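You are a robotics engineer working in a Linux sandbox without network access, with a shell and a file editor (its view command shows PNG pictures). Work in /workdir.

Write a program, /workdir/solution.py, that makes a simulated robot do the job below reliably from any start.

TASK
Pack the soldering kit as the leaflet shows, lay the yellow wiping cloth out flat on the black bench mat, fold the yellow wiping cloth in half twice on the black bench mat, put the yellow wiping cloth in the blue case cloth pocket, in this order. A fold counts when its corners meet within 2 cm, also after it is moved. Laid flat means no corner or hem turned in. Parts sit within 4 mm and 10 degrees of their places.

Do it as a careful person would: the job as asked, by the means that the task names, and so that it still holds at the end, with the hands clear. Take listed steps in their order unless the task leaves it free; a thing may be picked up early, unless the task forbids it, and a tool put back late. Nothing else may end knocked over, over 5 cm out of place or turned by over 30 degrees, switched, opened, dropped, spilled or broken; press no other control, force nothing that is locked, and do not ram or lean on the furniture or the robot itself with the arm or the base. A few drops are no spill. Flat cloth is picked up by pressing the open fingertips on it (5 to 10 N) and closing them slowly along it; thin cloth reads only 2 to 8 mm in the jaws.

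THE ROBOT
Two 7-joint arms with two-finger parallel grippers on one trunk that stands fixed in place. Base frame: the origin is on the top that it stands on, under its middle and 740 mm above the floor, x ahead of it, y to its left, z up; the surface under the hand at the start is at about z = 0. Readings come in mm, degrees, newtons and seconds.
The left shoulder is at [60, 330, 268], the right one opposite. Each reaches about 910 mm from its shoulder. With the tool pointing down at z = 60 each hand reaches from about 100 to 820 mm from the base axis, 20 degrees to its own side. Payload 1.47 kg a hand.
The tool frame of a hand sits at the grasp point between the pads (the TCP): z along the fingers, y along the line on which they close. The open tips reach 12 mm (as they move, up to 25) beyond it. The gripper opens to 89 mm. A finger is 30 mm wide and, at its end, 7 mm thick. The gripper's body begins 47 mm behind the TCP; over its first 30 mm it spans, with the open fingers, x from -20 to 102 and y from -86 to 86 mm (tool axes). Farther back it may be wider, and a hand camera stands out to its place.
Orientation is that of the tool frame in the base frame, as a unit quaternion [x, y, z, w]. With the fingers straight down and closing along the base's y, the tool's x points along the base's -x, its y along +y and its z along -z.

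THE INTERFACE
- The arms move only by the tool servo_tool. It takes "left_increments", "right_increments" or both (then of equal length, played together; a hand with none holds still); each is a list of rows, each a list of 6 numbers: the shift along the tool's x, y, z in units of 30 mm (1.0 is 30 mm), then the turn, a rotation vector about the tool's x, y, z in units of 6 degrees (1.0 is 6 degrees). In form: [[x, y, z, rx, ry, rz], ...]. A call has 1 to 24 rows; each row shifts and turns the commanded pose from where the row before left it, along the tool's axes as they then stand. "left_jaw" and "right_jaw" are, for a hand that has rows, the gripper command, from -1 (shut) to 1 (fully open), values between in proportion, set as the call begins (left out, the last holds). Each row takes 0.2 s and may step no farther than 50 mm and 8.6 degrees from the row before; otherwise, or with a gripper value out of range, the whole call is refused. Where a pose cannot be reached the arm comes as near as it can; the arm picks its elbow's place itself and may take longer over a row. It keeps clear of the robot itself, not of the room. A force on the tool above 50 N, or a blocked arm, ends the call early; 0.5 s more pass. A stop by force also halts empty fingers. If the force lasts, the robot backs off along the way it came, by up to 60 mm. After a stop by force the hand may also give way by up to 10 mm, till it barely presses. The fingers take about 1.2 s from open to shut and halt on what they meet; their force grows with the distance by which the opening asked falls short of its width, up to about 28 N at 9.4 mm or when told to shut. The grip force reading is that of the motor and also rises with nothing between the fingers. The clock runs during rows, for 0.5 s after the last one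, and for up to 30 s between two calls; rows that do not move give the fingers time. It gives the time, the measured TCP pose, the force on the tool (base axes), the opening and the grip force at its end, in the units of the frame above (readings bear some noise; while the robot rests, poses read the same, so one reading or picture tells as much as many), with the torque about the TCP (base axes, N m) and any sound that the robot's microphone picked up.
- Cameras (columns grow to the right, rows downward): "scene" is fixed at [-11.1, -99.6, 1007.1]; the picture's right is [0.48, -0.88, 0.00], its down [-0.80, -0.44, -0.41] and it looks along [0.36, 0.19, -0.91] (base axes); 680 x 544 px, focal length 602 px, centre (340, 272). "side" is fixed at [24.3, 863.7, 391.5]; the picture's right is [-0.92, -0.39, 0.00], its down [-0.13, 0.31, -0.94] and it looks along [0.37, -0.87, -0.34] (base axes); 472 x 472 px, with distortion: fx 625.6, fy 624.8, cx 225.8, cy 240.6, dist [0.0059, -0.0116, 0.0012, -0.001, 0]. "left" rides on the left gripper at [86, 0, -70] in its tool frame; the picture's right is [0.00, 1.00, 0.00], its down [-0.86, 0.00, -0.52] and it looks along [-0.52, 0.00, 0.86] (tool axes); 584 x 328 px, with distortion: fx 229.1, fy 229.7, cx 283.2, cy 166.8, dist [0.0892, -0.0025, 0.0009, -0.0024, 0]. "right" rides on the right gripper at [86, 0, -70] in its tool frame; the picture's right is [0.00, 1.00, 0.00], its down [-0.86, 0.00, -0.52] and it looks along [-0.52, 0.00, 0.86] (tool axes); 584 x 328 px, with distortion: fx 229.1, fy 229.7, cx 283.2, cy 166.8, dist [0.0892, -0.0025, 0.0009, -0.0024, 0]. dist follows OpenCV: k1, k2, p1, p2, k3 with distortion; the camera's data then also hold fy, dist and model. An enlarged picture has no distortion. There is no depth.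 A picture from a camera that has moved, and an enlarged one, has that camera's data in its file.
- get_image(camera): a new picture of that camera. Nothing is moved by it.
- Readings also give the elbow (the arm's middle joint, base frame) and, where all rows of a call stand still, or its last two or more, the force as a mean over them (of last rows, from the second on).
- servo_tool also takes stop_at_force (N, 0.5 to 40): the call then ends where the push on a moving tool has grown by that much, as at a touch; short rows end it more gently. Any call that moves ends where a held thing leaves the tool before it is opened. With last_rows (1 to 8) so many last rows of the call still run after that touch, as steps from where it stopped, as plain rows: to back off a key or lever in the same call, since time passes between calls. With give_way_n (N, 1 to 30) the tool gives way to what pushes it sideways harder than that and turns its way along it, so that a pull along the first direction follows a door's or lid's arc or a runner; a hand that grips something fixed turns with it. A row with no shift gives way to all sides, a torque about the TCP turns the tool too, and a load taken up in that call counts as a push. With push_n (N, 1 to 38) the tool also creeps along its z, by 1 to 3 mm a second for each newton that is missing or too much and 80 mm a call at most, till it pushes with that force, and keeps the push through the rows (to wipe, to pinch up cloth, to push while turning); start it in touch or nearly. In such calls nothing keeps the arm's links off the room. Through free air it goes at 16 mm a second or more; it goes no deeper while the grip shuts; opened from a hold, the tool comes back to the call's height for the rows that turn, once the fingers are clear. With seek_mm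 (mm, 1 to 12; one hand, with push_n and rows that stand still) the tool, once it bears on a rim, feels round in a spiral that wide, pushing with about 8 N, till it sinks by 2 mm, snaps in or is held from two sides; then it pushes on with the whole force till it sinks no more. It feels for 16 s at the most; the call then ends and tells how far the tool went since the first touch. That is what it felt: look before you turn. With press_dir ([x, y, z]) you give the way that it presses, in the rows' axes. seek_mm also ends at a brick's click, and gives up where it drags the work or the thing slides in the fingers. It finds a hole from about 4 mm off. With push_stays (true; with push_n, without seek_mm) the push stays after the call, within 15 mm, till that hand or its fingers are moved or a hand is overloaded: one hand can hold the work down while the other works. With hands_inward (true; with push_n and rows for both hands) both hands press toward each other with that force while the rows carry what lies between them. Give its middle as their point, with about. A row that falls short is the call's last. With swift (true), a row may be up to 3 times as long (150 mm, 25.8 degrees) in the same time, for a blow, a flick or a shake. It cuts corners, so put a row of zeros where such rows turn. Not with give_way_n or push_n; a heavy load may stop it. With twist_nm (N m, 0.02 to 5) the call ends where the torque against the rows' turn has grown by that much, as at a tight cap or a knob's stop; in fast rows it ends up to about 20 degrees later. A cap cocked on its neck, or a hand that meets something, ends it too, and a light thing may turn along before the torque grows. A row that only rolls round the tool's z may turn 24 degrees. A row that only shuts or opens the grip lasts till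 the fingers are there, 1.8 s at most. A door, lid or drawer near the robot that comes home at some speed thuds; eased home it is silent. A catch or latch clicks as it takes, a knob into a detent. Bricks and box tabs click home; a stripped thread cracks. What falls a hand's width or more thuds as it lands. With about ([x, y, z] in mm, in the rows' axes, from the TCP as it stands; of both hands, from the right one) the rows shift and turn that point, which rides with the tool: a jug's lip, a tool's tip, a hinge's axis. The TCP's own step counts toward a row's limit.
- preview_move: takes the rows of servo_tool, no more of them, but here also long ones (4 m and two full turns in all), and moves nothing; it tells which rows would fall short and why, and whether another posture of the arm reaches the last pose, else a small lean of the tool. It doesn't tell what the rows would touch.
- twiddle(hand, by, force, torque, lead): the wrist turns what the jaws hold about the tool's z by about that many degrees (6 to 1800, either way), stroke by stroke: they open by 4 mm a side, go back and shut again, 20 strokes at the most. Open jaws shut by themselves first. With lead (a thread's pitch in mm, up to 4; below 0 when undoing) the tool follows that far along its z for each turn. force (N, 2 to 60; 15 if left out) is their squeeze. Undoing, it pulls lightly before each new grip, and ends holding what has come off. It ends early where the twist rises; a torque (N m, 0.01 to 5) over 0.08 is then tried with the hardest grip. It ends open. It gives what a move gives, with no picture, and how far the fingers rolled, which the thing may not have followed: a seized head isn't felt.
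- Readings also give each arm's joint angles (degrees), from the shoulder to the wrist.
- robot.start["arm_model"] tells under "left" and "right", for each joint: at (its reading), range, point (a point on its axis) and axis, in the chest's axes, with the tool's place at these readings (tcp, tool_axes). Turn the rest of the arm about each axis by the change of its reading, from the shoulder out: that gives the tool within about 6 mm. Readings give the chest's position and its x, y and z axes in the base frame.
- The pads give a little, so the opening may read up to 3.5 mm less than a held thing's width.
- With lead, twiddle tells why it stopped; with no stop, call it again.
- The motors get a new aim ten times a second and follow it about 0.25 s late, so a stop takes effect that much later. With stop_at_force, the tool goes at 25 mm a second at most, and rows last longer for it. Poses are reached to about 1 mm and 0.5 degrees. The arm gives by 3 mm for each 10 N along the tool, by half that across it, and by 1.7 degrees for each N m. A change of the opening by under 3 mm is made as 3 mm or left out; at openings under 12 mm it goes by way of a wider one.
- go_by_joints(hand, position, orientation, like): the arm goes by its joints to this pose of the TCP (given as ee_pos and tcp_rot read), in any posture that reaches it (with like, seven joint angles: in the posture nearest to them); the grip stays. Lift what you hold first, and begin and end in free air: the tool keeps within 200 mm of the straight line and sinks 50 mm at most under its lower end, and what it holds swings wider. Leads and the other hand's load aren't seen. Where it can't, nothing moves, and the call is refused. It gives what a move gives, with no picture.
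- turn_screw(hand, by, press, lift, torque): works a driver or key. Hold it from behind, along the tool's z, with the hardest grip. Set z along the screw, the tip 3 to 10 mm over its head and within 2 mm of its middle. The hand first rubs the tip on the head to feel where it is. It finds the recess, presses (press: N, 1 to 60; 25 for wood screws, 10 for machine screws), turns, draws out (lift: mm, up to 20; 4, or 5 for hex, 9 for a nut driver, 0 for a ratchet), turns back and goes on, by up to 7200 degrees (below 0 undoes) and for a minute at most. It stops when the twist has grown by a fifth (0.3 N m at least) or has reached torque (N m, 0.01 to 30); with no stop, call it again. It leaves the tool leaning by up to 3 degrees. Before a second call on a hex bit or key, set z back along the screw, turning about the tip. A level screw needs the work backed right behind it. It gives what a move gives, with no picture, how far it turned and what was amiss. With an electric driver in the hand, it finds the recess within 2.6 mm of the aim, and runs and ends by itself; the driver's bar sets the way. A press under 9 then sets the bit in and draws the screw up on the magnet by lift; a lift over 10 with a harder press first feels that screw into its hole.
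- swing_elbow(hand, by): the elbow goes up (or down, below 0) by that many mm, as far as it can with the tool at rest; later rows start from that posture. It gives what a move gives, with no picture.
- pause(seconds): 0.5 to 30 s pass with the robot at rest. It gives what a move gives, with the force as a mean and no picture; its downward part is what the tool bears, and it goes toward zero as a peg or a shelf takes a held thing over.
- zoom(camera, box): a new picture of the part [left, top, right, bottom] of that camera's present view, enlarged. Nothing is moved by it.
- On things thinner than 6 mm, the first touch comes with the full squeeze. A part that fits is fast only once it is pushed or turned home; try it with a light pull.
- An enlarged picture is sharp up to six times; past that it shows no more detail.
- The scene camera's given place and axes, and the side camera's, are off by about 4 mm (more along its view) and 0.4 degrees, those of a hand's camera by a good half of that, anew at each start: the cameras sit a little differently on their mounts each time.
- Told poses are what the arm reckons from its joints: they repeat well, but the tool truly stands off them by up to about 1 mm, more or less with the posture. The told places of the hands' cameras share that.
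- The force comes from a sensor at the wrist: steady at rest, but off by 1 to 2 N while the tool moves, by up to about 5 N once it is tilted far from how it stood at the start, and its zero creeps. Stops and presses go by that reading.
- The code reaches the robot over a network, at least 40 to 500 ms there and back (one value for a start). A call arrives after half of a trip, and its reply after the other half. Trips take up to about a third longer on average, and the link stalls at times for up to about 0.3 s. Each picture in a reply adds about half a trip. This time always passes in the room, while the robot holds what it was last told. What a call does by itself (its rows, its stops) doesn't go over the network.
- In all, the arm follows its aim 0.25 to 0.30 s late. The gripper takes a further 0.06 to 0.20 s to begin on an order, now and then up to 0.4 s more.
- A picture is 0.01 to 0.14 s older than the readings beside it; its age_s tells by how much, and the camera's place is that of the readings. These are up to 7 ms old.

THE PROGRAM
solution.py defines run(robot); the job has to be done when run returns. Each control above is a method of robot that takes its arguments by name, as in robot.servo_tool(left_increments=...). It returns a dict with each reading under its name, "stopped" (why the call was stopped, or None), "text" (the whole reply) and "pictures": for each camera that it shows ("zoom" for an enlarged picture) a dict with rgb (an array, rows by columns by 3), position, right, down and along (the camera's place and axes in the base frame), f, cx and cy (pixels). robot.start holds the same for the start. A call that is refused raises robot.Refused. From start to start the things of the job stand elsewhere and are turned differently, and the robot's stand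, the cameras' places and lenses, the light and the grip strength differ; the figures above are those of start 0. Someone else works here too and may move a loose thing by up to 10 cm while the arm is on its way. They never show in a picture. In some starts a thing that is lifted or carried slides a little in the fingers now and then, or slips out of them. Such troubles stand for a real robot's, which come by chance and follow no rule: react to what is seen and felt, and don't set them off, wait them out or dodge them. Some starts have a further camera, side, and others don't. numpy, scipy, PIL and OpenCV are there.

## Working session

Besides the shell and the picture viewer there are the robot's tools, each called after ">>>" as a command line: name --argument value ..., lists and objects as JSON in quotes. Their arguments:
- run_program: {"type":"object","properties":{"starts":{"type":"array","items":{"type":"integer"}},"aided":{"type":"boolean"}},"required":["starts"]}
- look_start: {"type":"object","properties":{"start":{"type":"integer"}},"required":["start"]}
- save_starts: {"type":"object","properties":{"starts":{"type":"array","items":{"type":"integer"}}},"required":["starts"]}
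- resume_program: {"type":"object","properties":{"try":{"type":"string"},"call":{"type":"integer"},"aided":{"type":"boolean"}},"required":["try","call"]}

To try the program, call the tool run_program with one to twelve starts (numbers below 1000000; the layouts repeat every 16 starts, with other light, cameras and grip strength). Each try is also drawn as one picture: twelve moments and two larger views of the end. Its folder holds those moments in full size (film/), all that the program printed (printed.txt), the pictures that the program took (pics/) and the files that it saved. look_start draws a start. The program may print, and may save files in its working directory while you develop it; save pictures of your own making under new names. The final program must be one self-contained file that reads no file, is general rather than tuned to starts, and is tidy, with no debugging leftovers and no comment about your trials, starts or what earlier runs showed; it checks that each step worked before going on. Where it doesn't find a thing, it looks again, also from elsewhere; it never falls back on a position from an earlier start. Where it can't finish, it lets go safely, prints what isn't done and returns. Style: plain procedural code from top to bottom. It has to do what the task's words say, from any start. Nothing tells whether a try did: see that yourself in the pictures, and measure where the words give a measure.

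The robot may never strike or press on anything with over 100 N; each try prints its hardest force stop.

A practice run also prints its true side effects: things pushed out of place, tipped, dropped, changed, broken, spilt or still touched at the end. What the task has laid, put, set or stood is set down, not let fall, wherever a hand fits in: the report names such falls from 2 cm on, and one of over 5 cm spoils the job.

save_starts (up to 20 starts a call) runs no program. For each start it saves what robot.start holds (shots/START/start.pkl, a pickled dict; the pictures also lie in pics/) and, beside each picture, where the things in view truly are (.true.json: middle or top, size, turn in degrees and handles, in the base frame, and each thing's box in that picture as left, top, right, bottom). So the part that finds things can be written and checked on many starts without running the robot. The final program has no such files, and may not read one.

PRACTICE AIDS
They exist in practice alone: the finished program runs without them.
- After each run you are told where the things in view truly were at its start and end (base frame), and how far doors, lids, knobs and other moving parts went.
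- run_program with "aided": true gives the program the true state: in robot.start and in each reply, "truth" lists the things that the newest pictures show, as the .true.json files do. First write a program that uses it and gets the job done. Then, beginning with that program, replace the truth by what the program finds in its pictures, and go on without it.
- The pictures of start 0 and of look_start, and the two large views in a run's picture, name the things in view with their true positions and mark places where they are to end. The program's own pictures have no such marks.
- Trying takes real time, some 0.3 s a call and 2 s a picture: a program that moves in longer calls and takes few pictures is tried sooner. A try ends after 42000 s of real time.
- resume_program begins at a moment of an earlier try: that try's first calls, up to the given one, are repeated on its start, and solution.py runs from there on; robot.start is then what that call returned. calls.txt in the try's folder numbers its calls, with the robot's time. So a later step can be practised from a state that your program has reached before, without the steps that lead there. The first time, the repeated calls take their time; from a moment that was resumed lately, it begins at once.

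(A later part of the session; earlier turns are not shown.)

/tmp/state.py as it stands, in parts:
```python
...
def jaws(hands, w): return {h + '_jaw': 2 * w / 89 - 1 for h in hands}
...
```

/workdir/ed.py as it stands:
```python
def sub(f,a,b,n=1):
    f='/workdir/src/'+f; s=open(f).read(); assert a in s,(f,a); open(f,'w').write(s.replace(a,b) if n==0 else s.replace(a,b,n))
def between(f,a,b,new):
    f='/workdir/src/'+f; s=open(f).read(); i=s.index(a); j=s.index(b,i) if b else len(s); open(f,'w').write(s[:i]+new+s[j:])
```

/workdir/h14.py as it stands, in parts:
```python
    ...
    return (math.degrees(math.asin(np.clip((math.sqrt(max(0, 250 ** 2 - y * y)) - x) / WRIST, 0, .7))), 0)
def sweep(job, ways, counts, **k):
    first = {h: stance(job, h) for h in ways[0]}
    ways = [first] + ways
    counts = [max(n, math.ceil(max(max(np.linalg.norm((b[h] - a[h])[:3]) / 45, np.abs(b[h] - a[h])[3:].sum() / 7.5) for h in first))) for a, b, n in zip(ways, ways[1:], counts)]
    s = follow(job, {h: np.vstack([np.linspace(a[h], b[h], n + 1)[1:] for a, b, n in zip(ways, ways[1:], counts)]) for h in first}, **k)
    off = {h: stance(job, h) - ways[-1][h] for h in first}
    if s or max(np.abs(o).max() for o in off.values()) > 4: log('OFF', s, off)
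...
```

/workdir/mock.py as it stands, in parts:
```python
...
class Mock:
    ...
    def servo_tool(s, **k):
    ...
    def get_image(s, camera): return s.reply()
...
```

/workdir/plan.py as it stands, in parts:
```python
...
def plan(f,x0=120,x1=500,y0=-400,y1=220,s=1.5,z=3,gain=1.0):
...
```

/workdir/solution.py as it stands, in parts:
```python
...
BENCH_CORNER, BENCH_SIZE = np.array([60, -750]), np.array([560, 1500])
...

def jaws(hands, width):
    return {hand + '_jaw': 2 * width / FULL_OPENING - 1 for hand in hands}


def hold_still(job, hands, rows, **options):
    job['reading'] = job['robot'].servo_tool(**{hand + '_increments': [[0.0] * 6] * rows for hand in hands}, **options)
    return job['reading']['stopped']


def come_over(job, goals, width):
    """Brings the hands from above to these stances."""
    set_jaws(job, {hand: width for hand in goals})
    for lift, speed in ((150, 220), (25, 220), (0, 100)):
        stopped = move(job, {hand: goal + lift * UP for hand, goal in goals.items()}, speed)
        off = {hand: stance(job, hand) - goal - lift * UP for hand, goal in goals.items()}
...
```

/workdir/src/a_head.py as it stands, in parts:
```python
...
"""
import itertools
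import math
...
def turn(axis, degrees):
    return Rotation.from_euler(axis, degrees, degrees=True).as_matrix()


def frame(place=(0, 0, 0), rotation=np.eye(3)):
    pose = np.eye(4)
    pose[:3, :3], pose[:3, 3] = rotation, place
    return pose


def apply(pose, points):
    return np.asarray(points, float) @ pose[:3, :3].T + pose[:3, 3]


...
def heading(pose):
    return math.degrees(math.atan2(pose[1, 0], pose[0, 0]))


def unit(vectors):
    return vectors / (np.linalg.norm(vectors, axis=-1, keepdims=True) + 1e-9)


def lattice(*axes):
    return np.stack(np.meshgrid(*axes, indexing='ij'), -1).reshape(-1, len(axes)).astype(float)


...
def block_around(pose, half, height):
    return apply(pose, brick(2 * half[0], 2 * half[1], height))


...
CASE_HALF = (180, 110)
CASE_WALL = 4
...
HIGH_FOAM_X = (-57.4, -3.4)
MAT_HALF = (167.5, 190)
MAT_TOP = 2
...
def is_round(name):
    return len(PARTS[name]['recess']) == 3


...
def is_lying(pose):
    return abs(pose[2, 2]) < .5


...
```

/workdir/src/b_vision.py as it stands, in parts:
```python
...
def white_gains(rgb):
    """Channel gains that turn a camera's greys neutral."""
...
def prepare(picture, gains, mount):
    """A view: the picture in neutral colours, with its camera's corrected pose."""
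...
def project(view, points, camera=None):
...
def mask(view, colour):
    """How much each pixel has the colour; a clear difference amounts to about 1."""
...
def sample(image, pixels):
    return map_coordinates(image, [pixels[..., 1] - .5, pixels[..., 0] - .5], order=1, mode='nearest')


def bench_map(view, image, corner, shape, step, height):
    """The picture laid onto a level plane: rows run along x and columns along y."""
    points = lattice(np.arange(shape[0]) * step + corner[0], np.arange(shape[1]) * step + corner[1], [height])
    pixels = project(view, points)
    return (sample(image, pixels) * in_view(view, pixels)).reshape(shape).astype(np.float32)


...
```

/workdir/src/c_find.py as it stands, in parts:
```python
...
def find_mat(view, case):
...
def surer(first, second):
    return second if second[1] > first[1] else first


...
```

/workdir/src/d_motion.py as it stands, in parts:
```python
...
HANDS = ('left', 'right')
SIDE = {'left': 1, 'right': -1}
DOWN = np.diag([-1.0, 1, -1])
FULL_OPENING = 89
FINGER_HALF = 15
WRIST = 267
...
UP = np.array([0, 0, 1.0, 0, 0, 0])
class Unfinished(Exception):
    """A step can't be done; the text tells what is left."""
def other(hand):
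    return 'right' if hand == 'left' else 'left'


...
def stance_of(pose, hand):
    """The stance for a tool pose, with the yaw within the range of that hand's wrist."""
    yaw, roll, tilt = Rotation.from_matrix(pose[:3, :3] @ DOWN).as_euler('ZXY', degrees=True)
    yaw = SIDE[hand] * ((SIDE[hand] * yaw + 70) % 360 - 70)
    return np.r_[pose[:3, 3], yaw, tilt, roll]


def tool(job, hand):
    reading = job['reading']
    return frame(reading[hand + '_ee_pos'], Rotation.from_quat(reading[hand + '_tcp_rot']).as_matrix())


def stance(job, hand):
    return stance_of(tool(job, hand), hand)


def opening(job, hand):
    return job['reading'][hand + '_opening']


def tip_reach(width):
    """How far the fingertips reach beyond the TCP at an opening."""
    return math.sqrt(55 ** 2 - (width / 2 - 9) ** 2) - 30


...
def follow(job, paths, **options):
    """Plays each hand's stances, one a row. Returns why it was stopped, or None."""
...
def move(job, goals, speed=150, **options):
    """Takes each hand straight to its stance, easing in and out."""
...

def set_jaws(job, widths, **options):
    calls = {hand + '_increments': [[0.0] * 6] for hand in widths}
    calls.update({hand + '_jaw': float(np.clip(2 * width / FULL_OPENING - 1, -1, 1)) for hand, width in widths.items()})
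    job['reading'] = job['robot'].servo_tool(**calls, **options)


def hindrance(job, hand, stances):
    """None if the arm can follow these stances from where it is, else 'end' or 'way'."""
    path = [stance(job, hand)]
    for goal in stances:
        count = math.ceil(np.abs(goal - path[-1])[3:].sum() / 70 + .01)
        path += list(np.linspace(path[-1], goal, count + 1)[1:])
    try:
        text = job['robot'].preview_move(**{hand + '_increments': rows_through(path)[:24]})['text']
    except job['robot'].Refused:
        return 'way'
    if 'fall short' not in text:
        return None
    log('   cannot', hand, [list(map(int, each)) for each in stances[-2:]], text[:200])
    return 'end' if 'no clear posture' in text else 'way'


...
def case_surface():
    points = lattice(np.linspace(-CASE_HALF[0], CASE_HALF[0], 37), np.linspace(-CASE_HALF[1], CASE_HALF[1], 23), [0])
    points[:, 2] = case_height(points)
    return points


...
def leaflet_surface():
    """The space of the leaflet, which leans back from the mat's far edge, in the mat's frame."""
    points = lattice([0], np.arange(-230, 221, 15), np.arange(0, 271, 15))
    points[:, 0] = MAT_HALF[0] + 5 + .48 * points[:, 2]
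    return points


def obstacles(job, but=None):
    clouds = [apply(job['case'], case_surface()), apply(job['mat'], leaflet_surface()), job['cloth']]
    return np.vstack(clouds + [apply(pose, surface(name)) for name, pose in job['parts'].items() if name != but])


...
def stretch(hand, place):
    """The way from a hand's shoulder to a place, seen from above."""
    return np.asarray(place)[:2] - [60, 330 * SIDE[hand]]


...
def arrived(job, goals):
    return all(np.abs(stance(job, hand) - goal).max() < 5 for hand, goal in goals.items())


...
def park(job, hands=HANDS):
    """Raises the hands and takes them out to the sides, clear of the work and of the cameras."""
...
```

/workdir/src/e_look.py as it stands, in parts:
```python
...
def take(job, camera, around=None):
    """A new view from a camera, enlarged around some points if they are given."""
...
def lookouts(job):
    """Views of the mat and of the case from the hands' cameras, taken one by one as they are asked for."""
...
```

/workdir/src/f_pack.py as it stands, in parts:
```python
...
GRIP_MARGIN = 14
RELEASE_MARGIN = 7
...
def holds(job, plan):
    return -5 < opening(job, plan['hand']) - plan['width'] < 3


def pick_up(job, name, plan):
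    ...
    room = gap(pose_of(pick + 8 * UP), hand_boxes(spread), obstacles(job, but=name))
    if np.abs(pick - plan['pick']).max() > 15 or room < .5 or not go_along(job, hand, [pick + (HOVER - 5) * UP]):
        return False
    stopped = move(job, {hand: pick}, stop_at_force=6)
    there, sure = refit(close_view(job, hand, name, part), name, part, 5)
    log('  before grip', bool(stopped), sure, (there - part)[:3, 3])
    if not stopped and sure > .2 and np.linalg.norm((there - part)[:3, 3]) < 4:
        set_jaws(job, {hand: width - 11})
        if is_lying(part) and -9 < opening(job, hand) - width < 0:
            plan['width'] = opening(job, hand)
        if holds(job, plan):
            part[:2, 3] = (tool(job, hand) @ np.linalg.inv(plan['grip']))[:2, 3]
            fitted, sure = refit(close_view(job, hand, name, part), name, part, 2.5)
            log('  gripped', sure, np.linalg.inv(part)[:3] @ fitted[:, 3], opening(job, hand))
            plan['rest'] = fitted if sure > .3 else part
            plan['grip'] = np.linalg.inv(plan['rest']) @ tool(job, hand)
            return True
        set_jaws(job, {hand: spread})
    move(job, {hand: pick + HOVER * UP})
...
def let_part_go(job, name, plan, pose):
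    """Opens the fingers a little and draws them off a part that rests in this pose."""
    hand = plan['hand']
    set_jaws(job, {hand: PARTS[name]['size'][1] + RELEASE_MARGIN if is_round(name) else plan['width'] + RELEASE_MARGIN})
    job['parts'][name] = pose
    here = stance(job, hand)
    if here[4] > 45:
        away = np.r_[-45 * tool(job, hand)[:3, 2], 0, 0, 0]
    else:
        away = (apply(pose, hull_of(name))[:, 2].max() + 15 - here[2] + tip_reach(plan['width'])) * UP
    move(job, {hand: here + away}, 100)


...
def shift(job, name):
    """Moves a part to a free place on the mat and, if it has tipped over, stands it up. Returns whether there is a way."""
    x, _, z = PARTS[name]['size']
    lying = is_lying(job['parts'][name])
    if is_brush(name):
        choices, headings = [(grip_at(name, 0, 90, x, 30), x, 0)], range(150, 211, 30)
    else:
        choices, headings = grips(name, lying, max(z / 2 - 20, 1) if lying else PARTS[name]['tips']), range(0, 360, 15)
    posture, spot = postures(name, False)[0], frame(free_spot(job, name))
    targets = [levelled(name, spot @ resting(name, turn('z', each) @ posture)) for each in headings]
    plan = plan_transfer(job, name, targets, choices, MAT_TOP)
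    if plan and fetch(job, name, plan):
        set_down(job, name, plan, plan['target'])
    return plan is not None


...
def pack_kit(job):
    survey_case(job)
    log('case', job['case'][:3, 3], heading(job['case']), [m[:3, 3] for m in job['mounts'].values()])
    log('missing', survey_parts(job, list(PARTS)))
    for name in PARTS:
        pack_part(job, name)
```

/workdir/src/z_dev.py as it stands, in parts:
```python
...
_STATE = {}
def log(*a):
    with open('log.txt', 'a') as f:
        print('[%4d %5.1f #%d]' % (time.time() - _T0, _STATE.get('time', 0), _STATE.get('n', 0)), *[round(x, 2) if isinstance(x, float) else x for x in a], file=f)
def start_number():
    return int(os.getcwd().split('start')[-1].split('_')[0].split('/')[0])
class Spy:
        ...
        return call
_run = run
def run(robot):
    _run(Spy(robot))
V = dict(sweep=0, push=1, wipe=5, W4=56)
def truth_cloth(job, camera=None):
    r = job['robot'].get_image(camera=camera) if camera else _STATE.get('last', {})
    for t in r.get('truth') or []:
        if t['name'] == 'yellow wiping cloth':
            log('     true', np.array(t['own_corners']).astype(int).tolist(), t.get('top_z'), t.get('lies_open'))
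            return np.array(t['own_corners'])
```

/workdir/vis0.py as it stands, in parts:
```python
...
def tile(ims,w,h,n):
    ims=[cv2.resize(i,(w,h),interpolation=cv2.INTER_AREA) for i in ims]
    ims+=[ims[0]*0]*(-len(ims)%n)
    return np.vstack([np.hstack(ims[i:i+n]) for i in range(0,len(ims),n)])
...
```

```bash
cd /workdir && grep -h -B4 "FOLD2 U" runs/034_start{0,12,16,28,32,44}/log.txt | sed -e "s/array//g; s/  */ /g; s/^\[[^]]*\] *//; s/, /,/g; s/\],\[/|/g; s/ d \[.*//" | cut -c1-140; grep -h STOWED runs/034_start{0,12,28,44}/log.txt | sed -e "s/^\[[^]]*\] *//; s/, /,/g; s/\],\[/|/g"
cat > /tmp/p.py <<'E'
import sys; sys.path.insert(0,'/workdir')
from ed import *
sub('f_pack.py',"    return -5 < opening(job, plan['hand']) - plan['width'] < 3","    return -8 < opening(job, plan['hand']) - plan['width'] < 3")
sub('f_pack.py',"""        if is_lying(part) and -9 < opening(job, hand) - width < 0:
            plan['width'] = opening(job, hand)
""","")
sub('f_pack.py',"PARTS[name]['size'][1] + RELEASE_MARGIN if is_round(name) else plan['width'] + RELEASE_MARGIN","plan['width'] + RELEASE_MARGIN")
sub('f_pack.py',"range(150, 211, 30)","(120, 150, 180)")
E
python3 /tmp/p.py
```

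```text
pinched 44 False 0 [(4.0,27.6)] [([ 359.3,-131.1])]
hanging -165 [[444,-163,3|448,-192,305|444,-195,315|436,-156,14]] top 339.0 open 0.07
trailing [[448,-153,9|447,109,63|447,109,67|424,-135,4]] top 85.0 open 0.43
held -124 [[448,-156,3|445,-149,6|438,-151,12|424,-135,3]] top 42.0 open 0.25
FOLD2 U W 44 drop 18 extra 0 [[448,-156,3|453,-151,3|449,-156,4|424,-135,3]] top 31.0 open 0.26
--
pinched 50 False 1 [(3.2,24.0)] [([ 365.9,-124.4])]
hanging -165 [[427,-150,3|428,-189,310|437,-196,308|439,-161,10]] top 336.0 open 0.06
trailing [[437,-141,6|430,118,63|437,108,65|445,-135,8]] top 92.0 open 0.43
held -118 [[438,-141,7|431,-139,16|430,-147,11|445,-135,9]] top 47.0 open 0.25
FOLD2 U W 50 drop 18 extra 0 [[439,-141,4|440,-140,6|437,-149,3|446,-136,3]] top 39.0 open 0.27
--
pinched 44 False 1 [(2.3,28.2)] [([ 371.7,-130.6])]
hanging -165 [[393,-117,3|390,-221,193|439,-181,337|403,-168,11]] top 338.0 open 0.12
trailing [[394,-118,3|398,14,11|433,117,88|413,-143,10]] top 90.0 open 0.4
held -110 [[394,-118,3|394,0,14|437,-133,39|413,-143,9]] top 51.0 open 0.27
FOLD2 U W 44 drop 26 extra 0 [[394,-118,3|394,1,14|441,-138,3|414,-143,8]] top 34.0 open 0.27
--
pinched 50 False 0 [(5.9,13.4)] [([ 364.8,-107. ])]
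hanging -165 [[455,-180,14|415,-190,314|427,-204,322|457,-165,14]] top 342.0 open 0.06
trailing [[458,-143,9|419,117,67|440,104,76|460,-136,7]] top 98.0 open 0.44
held -119 [[458,-143,8|419,-145,29|433,-155,26|460,-136,7]] top 49.0 open 0.26
FOLD2 U W 50 drop 26 extra 0 [[458,-143,3|425,-161,3|439,-160,5|460,-137,3]] top 28.0 open 0.28
--
pinched 44 False 0 [(3.2,28.1)] [([ 355.8,-137.3])]
hanging -165 [[416,-123,3|392,-215,176|426,-187,338|433,-186,17]] top 339.0 open 0.11
trailing [[415,-123,3|383,-3,7|425,116,86|455,-140,11]] top 91.0 open 0.41
held -111 [[415,-123,3|377,-20,6|429,-134,53|456,-140,10]] top 56.0 open 0.25
FOLD2 U W 44 drop 34 extra 0 [[415,-123,3|376,-21,6|434,-149,4|456,-140,10]] top 45.0 open 0.26
--
pinched 50 False 0 [(3.6,11.1)] [([ 360.7,-124.8])]
hanging -165 [[456,-173,3|440,-194,311|432,-199,312|455,-158,14]] top 337.0 open 0.06
trailing [[459,-149,4|433,105,64|429,104,66|465,-133,5]] top 90.0 open 0.44
held -121 [[459,-149,4|439,-148,30|426,-154,31|465,-133,5]] top 61.0 open 0.25
FOLD2 U W 50 drop 34 extra 0 [[459,-149,3|450,-157,3|443,-167,7|465,-133,5]] top 30.0 open 0.27
STOWED W 48 h 62 extra 0 [[494,256,6|503,269,6|501,268,8|493,268,5]] top 40.0 open 0.26 d [12,3,15,8,14,10]
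STOWED W 48 h 80 extra 0 [[478,258,5|477,262,7|484,255,5|483,272,5]] top 35.0 open 0.26 d [14,10,4,17,6,11]
STOWED W 58 h 80 extra 0 [[482,292,7|471,267,5|489,270,5|482,292,6]] top 35.0 open 0.28 d [1,18,27,23,23,27]
STOWED W 48 h 80 extra 0 [[497,263,5|489,261,7|487,258,7|502,283,6]] top 36.0 open 0.28 d [20,3,8,29,11,25]
```

```bash
cd /workdir && cat > src/g_cloth.py <<'E'


# ---------------------------------------------------------------- seeing the cloth

# Places on the cloth are (x, y) in the mat's frame.
CLOTH_DEPTH, CLOTH_WIDTH = 275, 335
LAYER = 1.5
NEAR_LEFT, NEAR_RIGHT, FAR_RIGHT, FAR_LEFT = range(4)
CORNER_SIGNS = np.array([[-1, 1], [-1, -1], [1, -1], [1, 1]])
POCKET_X = (HIGH_FOAM_X[1], CASE_HALF[0] - CASE_WALL)


def off_mat(job, places, height):
    """Places in the mat's frame, as points of the base frame."""
    places = np.asarray(places, float)
    return apply(job['mat'], np.concatenate([places, np.full(places.shape[:-1] + (1,), height)], -1))


def cloth_rim(job, view):
    """The rim of the largest yellow patch in a view, or None."""
    plan = bench_map(view, mask(view, 'yellow'), BENCH_CORNER, tuple(BENCH_SIZE // 2), 2, 5) > .5
    for operation in (cv2.MORPH_CLOSE, cv2.MORPH_OPEN):
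        plan = cv2.morphologyEx(plan.astype(np.uint8), operation, np.ones((3, 3)))
    rim = max(cv2.findContours(plan, cv2.RETR_EXTERNAL, cv2.CHAIN_APPROX_NONE)[0], key=cv2.contourArea, default=None)
    if rim is None or cv2.contourArea(rim) < 1500:
        return None
    rim = rim[:, 0, ::-1] * 2.0 + BENCH_CORNER
    return apply(np.linalg.inv(job['mat']), np.c_[rim, np.zeros(len(rim))])[:, :2]


def look_at_cloth(job):
    """The cloth's rim as seen from above, with the hands out of the way."""
    park(job)
    rim = cloth_rim(job, take(job, 'scene'))
    if rim is not None:
        rim = cloth_rim(job, take(job, 'scene', off_mat(job, np.r_[rim - 25, rim + 25], 5)))
    for view in lookouts(job) if rim is None else ():
        rim = cloth_rim(job, view)
        if rim is not None:
            break
    if rim is None:
        raise Unfinished('the cloth was not found')
    log('cloth', corners_of(rim).astype(int).tolist(), '%.3f' % share_of(rim), truth_cloth(job))
    return rim


def corners_of(rim):
    return rim[(rim @ CORNER_SIGNS.T).argmax(0)]


def side_length(rim, first, second):
    corners = corners_of(rim)
    return np.linalg.norm(corners[first] - corners[second])


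def share_of(rim):
    """The area within the rim, as a share of the whole cloth's."""
    return cv2.contourArea(rim.astype(np.float32)) / (CLOTH_DEPTH * CLOTH_WIDTH)


def hem_at(rim, first, second, inset):
    """The place on the side between two corners that lies inset from the first, and the way into the cloth there."""
    start, end = (rim @ CORNER_SIGNS.T).argmax(0)[[first, second]]
    ring, end = np.roll(rim, -start, 0), (end - start) % len(rim)
    side = ring[:end + 1] if end < len(rim) / 2 else np.r_[ring[:1], ring[:end - 1:-1]]
    near = side[np.argsort(np.abs(np.linalg.norm(side - side[0], axis=1) - inset))[:14]]
    place = near.mean(0)
    inward = np.linalg.svd(near - place)[2][1]
    return place, inward * np.sign(inward @ (rim.mean(0) - place))


def middle_of(rim, first, second):
    """The middle of the side between two corners, and the way into the cloth square to that side."""
    corners = corners_of(rim)
    place = hem_at(rim, first, second, side_length(rim, first, second) / 2)[0]
    inward = unit(corners[second] - corners[first]) @ [[0, 1], [-1, 0]]
    return place, inward * np.sign(inward @ (rim.mean(0) - place))


def is_on_mat(rim):
    return (np.abs(rim) < np.add(MAT_HALF, 3)).all()


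# ---------------------------------------------------------------- handling the cloth

INWARD = {'left': 90, 'right': -90}


def tips_at(job, hand, place, height, yaw, width=0, slant=(0, 0)):
    """The stance with the fingertips' middle over a place and their lowest point at a height.

    The wrist leans by the slant along x and y, and also away from its own shoulder if it is close to that.
    """
    place = off_mat(job, place, height)
    x, y = stretch(hand, place)
    ahead = math.degrees(math.asin(np.clip((math.sqrt(max(0, 245 ** 2 - y * y)) - x) / WRIST, 0, .7)))
    lean = Rotation.from_rotvec([-slant[1], slant[0] + ahead, 0], degrees=True).as_matrix()
    rotation = job['mat'][:3, :3] @ lean @ turn('z', yaw) @ DOWN
    place[2] += FINGER_HALF * abs(rotation[2, 0]) + (width / 2 + 7) * abs(rotation[2, 1])
    return stance_of(frame(place - rotation[:, 2] * tip_reach(width), rotation), hand)


def yaw_along(way, near):
    """The yaw, near a given one, at which the fingers close along a way."""
    return (math.degrees(math.atan2(-way[0], way[1])) - near + 90) % 180 - 90 + near


def hold_still(job, hands, rows, **options):
    job['reading'] = job['robot'].servo_tool(**{hand + '_increments': [[0.0] * 6] * rows for hand in hands}, **options)


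def sweep(job, legs, **options):
    """Takes the hands through legs, each a number of rows and their stances. Returns whether they got through."""
    paths = {hand: [stance(job, hand)] for hand in legs[0][1]}
    for rows, goals in legs:
        spans = [np.abs(goals[hand] - path[-1]) for hand, path in paths.items()]
        rows = max(rows, *(math.ceil(max(np.linalg.norm(span[:3]) / 45, span[3:].sum() / 7.5)) for span in spans))
        for hand, path in paths.items():
            path += list(np.linspace(path[-1], goals[hand], rows + 1)[1:])
    through = not follow(job, {hand: path[1:] for hand, path in paths.items()}, **options) and arrived(job, legs[-1][1])
    if not through:
        log('  OFF', job['reading']['stopped'], {hand: stance(job, hand) - goal for hand, goal in legs[-1][1].items()})
    return through


def come_over(job, goals, width):
    """Brings the hands from above to these stances. Returns whether they got there."""
    set_jaws(job, {hand: width for hand in goals})
    for lift, speed in ((150, 220), (25, 220), (0, 100)):
        lifted = {hand: goal + lift * UP for hand, goal in goals.items()}
        if move(job, lifted, speed) or not arrived(job, lifted):
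            log('  OFF', lift, job['reading']['stopped'], {hand: stance(job, hand) - goal for hand, goal in lifted.items()})
            return False
    return True


def lift_off(job, hands):
    move(job, {hand: stance(job, hand) + 140 * UP for hand in hands}, 180)


def release(job, goals, width):
    """Opens the fingers on the way to these stances and lifts them off the cloth."""
    sweep(job, [(3, goals), (1, goals)], **jaws(goals, width))
    lift_off(job, goals)


def let_cloth_go(job, hands):
    """Breaks off a step: lowers what the hands still hold onto the mat and opens them."""
    if any(1.2 < opening(job, hand) < 15 and stance(job, hand)[2] > 70 for hand in hands):
        move(job, {hand: stance(job, hand) + (60 - stance(job, hand)[2]) * UP for hand in hands}, stop_at_force=6)
    set_jaws(job, {hand: 55 for hand in hands})
    lift_off(job, hands)


def drag(job, place, way):
    """Presses on the cloth with the shut fingers of the better placed hand and draws it along."""
    hand = min(HANDS, key=lambda each: abs(np.linalg.norm(stretch(each, off_mat(job, place, 0))) - 450))
    yaw = 0 if place[0] > 0 else 180 * SIDE[hand]
    if come_over(job, {hand: tips_at(job, hand, place, 8, yaw)}, 0):
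        hold_still(job, [hand], 4, push_n=5)
        step = np.r_[job['mat'][:3, :2] @ way, 0, 0, 0] / 10
        stopped = follow(job, {hand: stance(job, hand) + np.outer(range(1, 11), step)}, push_n=5)
        log('  drag', hand, way, stopped)
    lift_off(job, [hand])


def lift_pinch(job, hands):
    """Tightens a slack pinch and lifts it a little. Returns whether each hand holds cloth."""
    slack = [hand for hand in hands if job['reading'][hand + '_grasp_force'] < 12]
    if slack:
        hold_still(job, slack, 1, **jaws(slack, max(opening(job, hand) for hand in slack) + 4))
        hold_still(job, slack, 1, **jaws(slack, 0))
    move(job, {hand: stance(job, hand) + 14 * UP for hand in hands}, 60)
    log('  pinched', len(slack), [(opening(job, hand), job['reading'][hand + '_grasp_force']) for hand in hands])
    return all(opening(job, hand) > 1.2 for hand in hands)


def pinch_hems(job, hems, yaws, layers, width):
    """With one finger on the cloth and one beside it, each hand gathers a hem. Returns whether all hold it."""
    slant = math.degrees(math.atan((LAYER * layers - .4) / (width + 7)))
    outside = 3.5 + .7 * layers
    goals = {hand: tips_at(job, hand, place + (width / 2 - outside) * inward, 4 + 2 * layers,
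                           yaw_along(inward, yaws[hand]), width, -slant * inward)
             for hand, (place, inward) in hems.items()}
    if not come_over(job, goals, width):
        return False
    hold_still(job, hems, 3, push_n=8)
    steps = {hand: np.r_[job['mat'][:3, :2] @ inward * (width / 2 - 3) / 3, 0, 0, V['roll'] * (layers == 2) / 3] for hand, (_, inward) in hems.items()}
    follow(job, {hand: stance(job, hand) + np.outer([1, 2, 3], steps[hand]) for hand in hems}, push_n=8, **jaws(hems, 0))
    return lift_pinch(job, hems)


def pinch_face(job, places, yaws, width):
    """With both fingers on the cloth, each hand gathers a crease. Returns whether all hold it."""
    if not come_over(job, {hand: tips_at(job, hand, place, 7, yaws[hand], width) for hand, place in places.items()}, width):
        return False
    hold_still(job, places, 3, push_n=7)
    hold_still(job, places, 3, push_n=7, **jaws(places, 0))
    return lift_pinch(job, places)


def pair_at(job, half, x, y, height, width=0):
    """Both hands' stances, half a span to either side of a place."""
    return {hand: tips_at(job, hand, (x, y + SIDE[hand] * half), height, INWARD[hand], width) for hand in HANDS}


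# ---------------------------------------------------------------- laying out, folding and stowing the cloth

def spread_far_hem(job, rim):
    """Draws the far left corner out till the far hem has its whole length."""
    for _ in range(4):
        lack = CLOTH_WIDTH - side_length(rim, FAR_LEFT, FAR_RIGHT)
        if lack < 12:
            break
        place, inward = hem_at(rim, FAR_LEFT, NEAR_LEFT, 21)
        drag(job, place + 4 * inward, (-8, min(lack, 130) + 15))
        rim = look_at_cloth(job)
    if side_length(rim, FAR_LEFT, FAR_RIGHT) < 290:
        raise Unfinished('the cloth could not be spread')
    return rim


def hang_and_lay(job, rim, width):
    """Lifts the cloth by its far corners till it hangs, and lays it down from its near hem on."""
    hems = {'left': hem_at(rim, FAR_LEFT, FAR_RIGHT, 18), 'right': hem_at(rim, FAR_RIGHT, FAR_LEFT, 18)}
    left, right = (hems[hand][0] for hand in HANDS)
    at = functools.partial(pair_at, job, np.linalg.norm(left - right) / 2 - 1)
    y, hang = (left[1] + right[1]) / 2, CLOTH_DEPTH - 27
    if (pinch_hems(job, hems, INWARD, 1, width)
            and sweep(job, [(4, at(68, y, 110)), (7, at(-12, y, hang + 35)), (6, at(-42, 0, hang + 35)),
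                            (5, at(-150, 0, hang + 25)), (2, at(-150, 0, hang + 20))])
            and sweep(job, [(2, at(-140, 0, hang - 3)), (12, at(54, 0, 50)), (5, at(109, 0, 20))])):
        release(job, at(119, 0, 20, 60), 60)
    else:
        let_cloth_go(job, HANDS)


def is_flat(rim):
    sides = [side_length(rim, corner, (corner + 1) % 4) for corner in range(4)]
    return is_on_mat(rim) and share_of(rim) > .975 and (sides > np.tile([CLOTH_WIDTH - 10, CLOTH_DEPTH - 19], 2)).all()


def lay_flat(job):
    """Returns the rim of the cloth that lies flat on the mat."""
    rim = look_at_cloth(job)
    for width in (38, 45, 35, 41):
        hang_and_lay(job, spread_far_hem(job, rim), width)
        rim = look_at_cloth(job)
        for _ in range(2):
            lack = CLOTH_WIDTH - side_length(rim, NEAR_LEFT, NEAR_RIGHT)
            if 6 < lack < 45 and share_of(rim) > .92:
                drag(job, corners_of(rim)[NEAR_RIGHT] + [22, 10], (-3, -lack - 10))
                rim = look_at_cloth(job)
        if is_flat(rim):
            return rim
    raise Unfinished('the cloth does not lie flat')


def hang_and_double(job, rim, width):
    """Lifts the cloth by its midline till both halves hang, and lays it down from its hems on."""
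    corners, places = corners_of(rim), {}
    for hand, corner in (('left', NEAR_LEFT), ('right', NEAR_RIGHT)):
        x = corners[corner, 0] + CLOTH_DEPTH / 2
        places[hand] = np.array([x, SIDE[hand] * ((SIDE[hand] * rim[np.abs(rim[:, 0] - x) < 12, 1]).max() - 19)])
    across = places['left'] - places['right']
    at = functools.partial(pair_at, job, np.linalg.norm(across) / 2 - 1)
    hang, x, aside = (CLOTH_DEPTH - width) / 2, 122, V['shift']
    if (pinch_face(job, places, {hand: yaw_along(across, 0) + INWARD[hand] for hand in HANDS}, width)
            and sweep(job, [(8, at((places['left'][0] + places['right'][0]) / 2, 0, hang + 25)),
                            (6, at(x, -aside / 2, hang + 25)), (2, at(x, -aside / 2, hang + 20))])
            and sweep(job, [(2, at(x - 13, -aside / 2, hang - 3)), (8, at(x - hang + 18, aside / 2, 35)),
                            (4, at(x - hang - 22, aside / 2, 12))])):
        release(job, at(x - hang - 37, aside / 2, 11, width + 3), width + 3)
    else:
        let_cloth_go(job, HANDS)


def lies_behind(job, hand, place):
    """Whether the hand's camera still shows cloth at a place."""
    view = take(job, hand)
    patch = off_mat(job, place + lattice(range(-9, 10, 3), range(-4, 5, 2)), MAT_TOP + LAYER)
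    share = sample(mask(view, 'yellow'), project(view, patch)).mean()
    log('  behind', float(share), truth_cloth(job))
    return share > .5


def hang_and_loop(job, rim, width):
    """Lifts the doubled cloth by its right end, trails it out to the left and brings that end back onto the other."""
    place, inward = middle_of(rim, NEAR_RIGHT, FAR_RIGHT)
    hang, x, y = CLOTH_WIDTH - width + 8 + V['hang'], 68, -165

    def at(place_y, height, opened=0, place_x=x):
        return {'right': tips_at(job, 'right', (place_x, place_y), height, 0, opened)}
    end, end_x = y + V['land'], x + V['landx']
    if (pinch_hems(job, {'right': (place, inward)}, {'right': 0}, 2, width)
            and not lies_behind(job, 'right', place + 14 * inward)
            and sweep(job, [(5, at(y + 70, 120, 0, place[0])), (6, at(y + 10, hang - 40)), (6, at(y, hang + 22)), (2, at(y, hang + 18))])
            and not log('  hanging', truth_cloth(job, 'right'))
            and sweep(job, [(3, at(y + 25, hang - 2)), (3, at(y + 65, hang - 30)), (10, at(y + 240, 100)), (5, at(y + 305, 65))])
            and sweep(job, [(4, at(y + 250, 110)), (5, at(end + 120, 125))])
            and not log('  back', truth_cloth(job, 'right'))
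            and sweep(job, [(6, at(end + 30, 60, 0, end_x)), (4, at(end, 28, 0, end_x))])
            and not log('  held', truth_cloth(job, 'right'))):
        release(job, at(end - 8, 28, 62, end_x), 62)
    else:
        let_cloth_go(job, ['right'])


def fold(job, rim, act, widths, size):
    """Has the cloth folded in half, to about this size. Returns its new rim."""
    before = share_of(rim)
    for width in widths:
        act(job, rim, width)
        rim = look_at_cloth(job)
        if share_of(rim) < .8 * before:
            break
    sides = [side_length(rim, corner, (corner + 1) % 4) for corner in range(4)]
    log('FOLDED', np.array(sides))
    if not is_on_mat(rim) or share_of(rim) > .65 * before:
        raise Unfinished('the cloth is not folded')
    return rim


def pocket_frame(job):
    """The middle of the case's pocket, in the mat's frame."""
    return np.linalg.inv(job['mat']) @ job['case'] @ frame((np.mean(POCKET_X), 0, 0))


def draw_into_pocket(job, rim, width):
    """Takes the folded cloth by its last fold and draws it low over the case's wall into the pocket."""
    place, inward = middle_of(rim, NEAR_LEFT, FAR_LEFT)
    pocket = pocket_frame(job)

    def at(x, y, height, opened=0):
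        return {'left': tips_at(job, 'left', apply(pocket, (x, y, 0))[:2], height, 180 + heading(pocket), opened)}
    x, y, _ = apply(np.linalg.inv(pocket), np.r_[place, 0])
    if (pinch_hems(job, {'left': (place, inward)}, {'left': 180}, 4, width)
            and sweep(job, [(4, at(x + 5, y - 20, 57)), (8, at(-12, -150, 72)), (6, at(-4, -70, 72)), (7, at(0, 20, 62)),
                            (5, at(0, 62, 24))])):
        release(job, at(0, 66, 24, 50), 50)
    else:
        let_cloth_go(job, ['left'])


def stow(job, rim):
    for width in (48, 55, 45):
        draw_into_pocket(job, rim, width)
        rim = look_at_cloth(job)
        local = apply(np.linalg.inv(pocket_frame(job)), np.c_[rim, np.zeros(len(rim))])
        if (np.abs(local[:, :2]) < [np.ptp(POCKET_X) / 2 + 8, CASE_HALF[1] + 4]).all():
            return
        if not is_on_mat(rim):
            break
    raise Unfinished('the cloth is not in the pocket')


def fold_and_stow(job):
    job['mat'] = surer((job['mat'], .3), find_mat(take(job, 'scene', block_around(job['mat'], np.add(MAT_HALF, 60), 5)), job['case']))[0]
    rim = lay_flat(job)
    rim = fold(job, rim, hang_and_double, (41, 45, 38), (CLOTH_DEPTH / 2, CLOTH_WIDTH))
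    rim = fold(job, rim, hang_and_loop, (V['W2'], 55, 48), (CLOTH_DEPTH / 2, CLOTH_WIDTH / 2))
    stow(job, rim)
E
cat > src/y_run.py <<'E'


# ---------------------------------------------------------------- the job

def begin(robot):
    """What the program knows, as it stands at the start."""
    job = dict(robot=robot, reading=robot.start, gains={}, mounts={}, cameras={}, parts={}, packed=[], dropped=set(),
               cloth=np.empty((0, 3)), case=None, mat=None)
    for camera in ('scene', *HANDS):
        picture = robot.start['pictures'][camera]
        job['gains'][camera], job['mounts'][camera] = white_gains(picture['rgb']), np.eye(4)
        whole = job['cameras'][camera] = prepare(picture, job['gains'][camera], np.eye(4))
        if camera in HANDS:
            whole['pose'] = np.linalg.inv(tool(job, camera)) @ whole['pose']
    return job


def let_go(job):
    """Lowers whatever a hand still holds till it rests, and opens that hand."""
    for hand in HANDS:
        if opening(job, hand) > 1.2 and job['reading'][hand + '_grasp_force'] > 8:
            here = stance(job, hand)
            move(job, {hand: here + (25 - here[2]) * UP}, stop_at_force=4)
            set_jaws(job, {hand: opening(job, hand) + GRIP_MARGIN})
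            lift_off(job, [hand])


def run(robot):
    job = begin(robot)
    try:
        pack_kit(job)
        park(job)
        pickle.dump({k: v for k, v in job.items() if k != 'robot'}, open('job.pkl', 'wb')); log('PACKED')
        fold_and_stow(job)
        log('DONE')
    except (Unfinished, robot.Refused) as problem:
        print('Not done:', problem); log('NOT DONE', problem)
        let_go(job)
    park(job)
E
cat > /tmp/p.py <<'E'
import sys; sys.path.insert(0,'/workdir')
from ed import *
between('d_motion.py','def set_jaws','def hindrance','''def jaws(hands, width):
    """The options of a call that send these hands' fingers to an opening."""
    return {hand + '_jaw': float(np.clip(2 * width / FULL_OPENING - 1, -1, 1)) for hand in hands}


def hold_still(job, hands, rows, **options):
    job['reading'] = job['robot'].servo_tool(**{hand + '_increments': [[0.0] * 6] * rows for hand in hands}, **options)


def set_jaws(job, hands, width):
    hold_still(job, hands, 1, **jaws(hands, width))


''')
import re
for f in ('f_pack.py','g_cloth.py','y_run.py'):
    p='/workdir/src/'+f; s=open(p).read()
    s=re.sub(r"set_jaws\(job, \{hand: (\w+) for hand in (\w+)\}\)",r"set_jaws(job, \2, \1)",s)
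    s=re.sub(r"set_jaws\(job, \{hand: (.*)\}\)",r"set_jaws(job, [hand], \1)",s)
    open(p,'w').write(s)
between('g_cloth.py','def hold_still','def sweep','')
sub('g_cloth.py',"""        hold_still(job, slack, 1, **jaws(slack, max(opening(job, hand) for hand in slack) + 4))
        hold_still(job, slack, 1, **jaws(slack, 0))
""","""        set_jaws(job, slack, max(opening(job, hand) for hand in slack) + 4)
        set_jaws(job, slack, 0)
""")
sub('a_head.py','import itertools','import functools\nimport itertools')
sub('d_motion.py',"""    clouds = [apply(job['case'], case_surface()), apply(job['mat'], leaflet_surface()), job['cloth']]
""","""    clouds = [job['cloth']]
    if job['case'] is not None:
        clouds += [apply(job['case'], case_surface()), apply(job['mat'], leaflet_surface())]
""")
between('z_dev.py','_run = run',None,'''_run = run
V = dict(shift=30, roll=0, hang=0, land=66, landx=8, W2=50)
def run(robot):
    k = start_number() // 16
    V.update(VARIANTS[k % len(VARIANTS)]); log('V', V)
    try: _run(Spy(robot))
    except Exception: log(traceback.format_exc())
VARIANTS = [{}]
def truth_cloth(job, camera=None):
    r = job['robot'].get_image(camera=camera) if camera else _STATE.get('last', {})
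    for t in r.get('truth') or []:
        if t['name'] == 'yellow wiping cloth':
            c = np.array(t['own_corners']) - [*job['mat'][:2, 3], 0]
            return 'T %s %s' % (c.round().astype(int).tolist(), t.get('lies_open'))
    return ''
''')
E
python3 /tmp/p.py; grep -n "set_jaws" src/*.py; ./build.sh && python3 mock.py 0; tail -20 /tmp/mock/x_start0/log.txt | cut -c1-200
```

```text
src/d_motion.py:92:def set_jaws(job, hands, width):
src/f_pack.py:123:    set_jaws(job, [hand], spread)
src/f_pack.py:143:        set_jaws(job, [hand], width - 11)
src/f_pack.py:151:        set_jaws(job, [hand], spread)
src/f_pack.py:204:    set_jaws(job, [hand], plan['width'] + RELEASE_MARGIN)
src/g_cloth.py:124:    set_jaws(job, goals, width)
src/g_cloth.py:147:    set_jaws(job, hands, 55)
src/g_cloth.py:167:        set_jaws(job, slack, max(opening(job, hand) for hand in slack) + 4)
src/g_cloth.py:168:        set_jaws(job, slack, 0)
src/y_run.py:24:            set_jaws(job, [hand], opening(job, hand) + GRIP_MARGIN)
Not done: the gel bottle is not packed
0 ok, sim 129
[  13  63.8 #56]   not picked None 47.0
[  14  63.8 #58] gel bottle left 0.3 [420.7 153.7  66.5 120.    0.    0. ] [317.2 344.2  68.5 105.2   0.    0. ] [126, 126, 114]
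[  16  68.0 #64]   before grip False 0.96 [ 0. -0.  0.]
[  16  70.9 #67]   not picked None 47.0
[  17  70.9 #69] gel bottle left 1.0 [420.7 153.7  66.5 150.    0.    0. ] [317.2 344.2  68.5 105.2   0.    0. ] [126, 126, 114]
[  18  75.1 #75]   before grip False 0.95 [0. 0. 0.]
[  18  78.0 #78]   not picked None 47.0
[  19  78.0 #80] gel bottle left 1.7 [420.7 153.7  66.5 180.    0.    0. ] [317.2 344.2  68.5 105.2   0.    0. ] [126, 126, 114]
[  20  82.2 #86]   before grip False 0.95 [0. 0. 0.]
[  20  85.1 #89]   not picked None 47.0
[  22  85.1 #91] gel bottle left 1.9 [420.7 153.7  66.5 -15.    0.    0. ] [317.2 344.2  68.5  15.2   0.    0. ] [126, 126, 114]
[  23  95.0 #98]   before grip False 0.96 [ 0. -0.  0.]
[  23  97.9 #101]   not picked None 47.0
[  24  97.9 #103] gel bottle left 2.4 [420.7 153.7  66.5 210.    0.    0. ] [317.2 344.2  68.5 105.2   0.    0. ] [126, 126, 114]
[  26 108.6 #110]   before grip False 0.96 [ 0.  -0.1  0. ]
[  26 111.5 #113]   not picked None 47.0
[  27 111.5 #115] gel bottle left 3.0 [420.7 153.8  66.5  30.    0.    0. ] [317.2 344.2  68.5  30.2   0.    0. ] [126, 126, 114]
[  28 120.8 #122]   before grip False 0.96 [ 0. -0.  0.]
[  28 123.7 #125]   not picked None 47.0
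[  28 123.7 #125] NOT DONE the gel bottle is not packed
```

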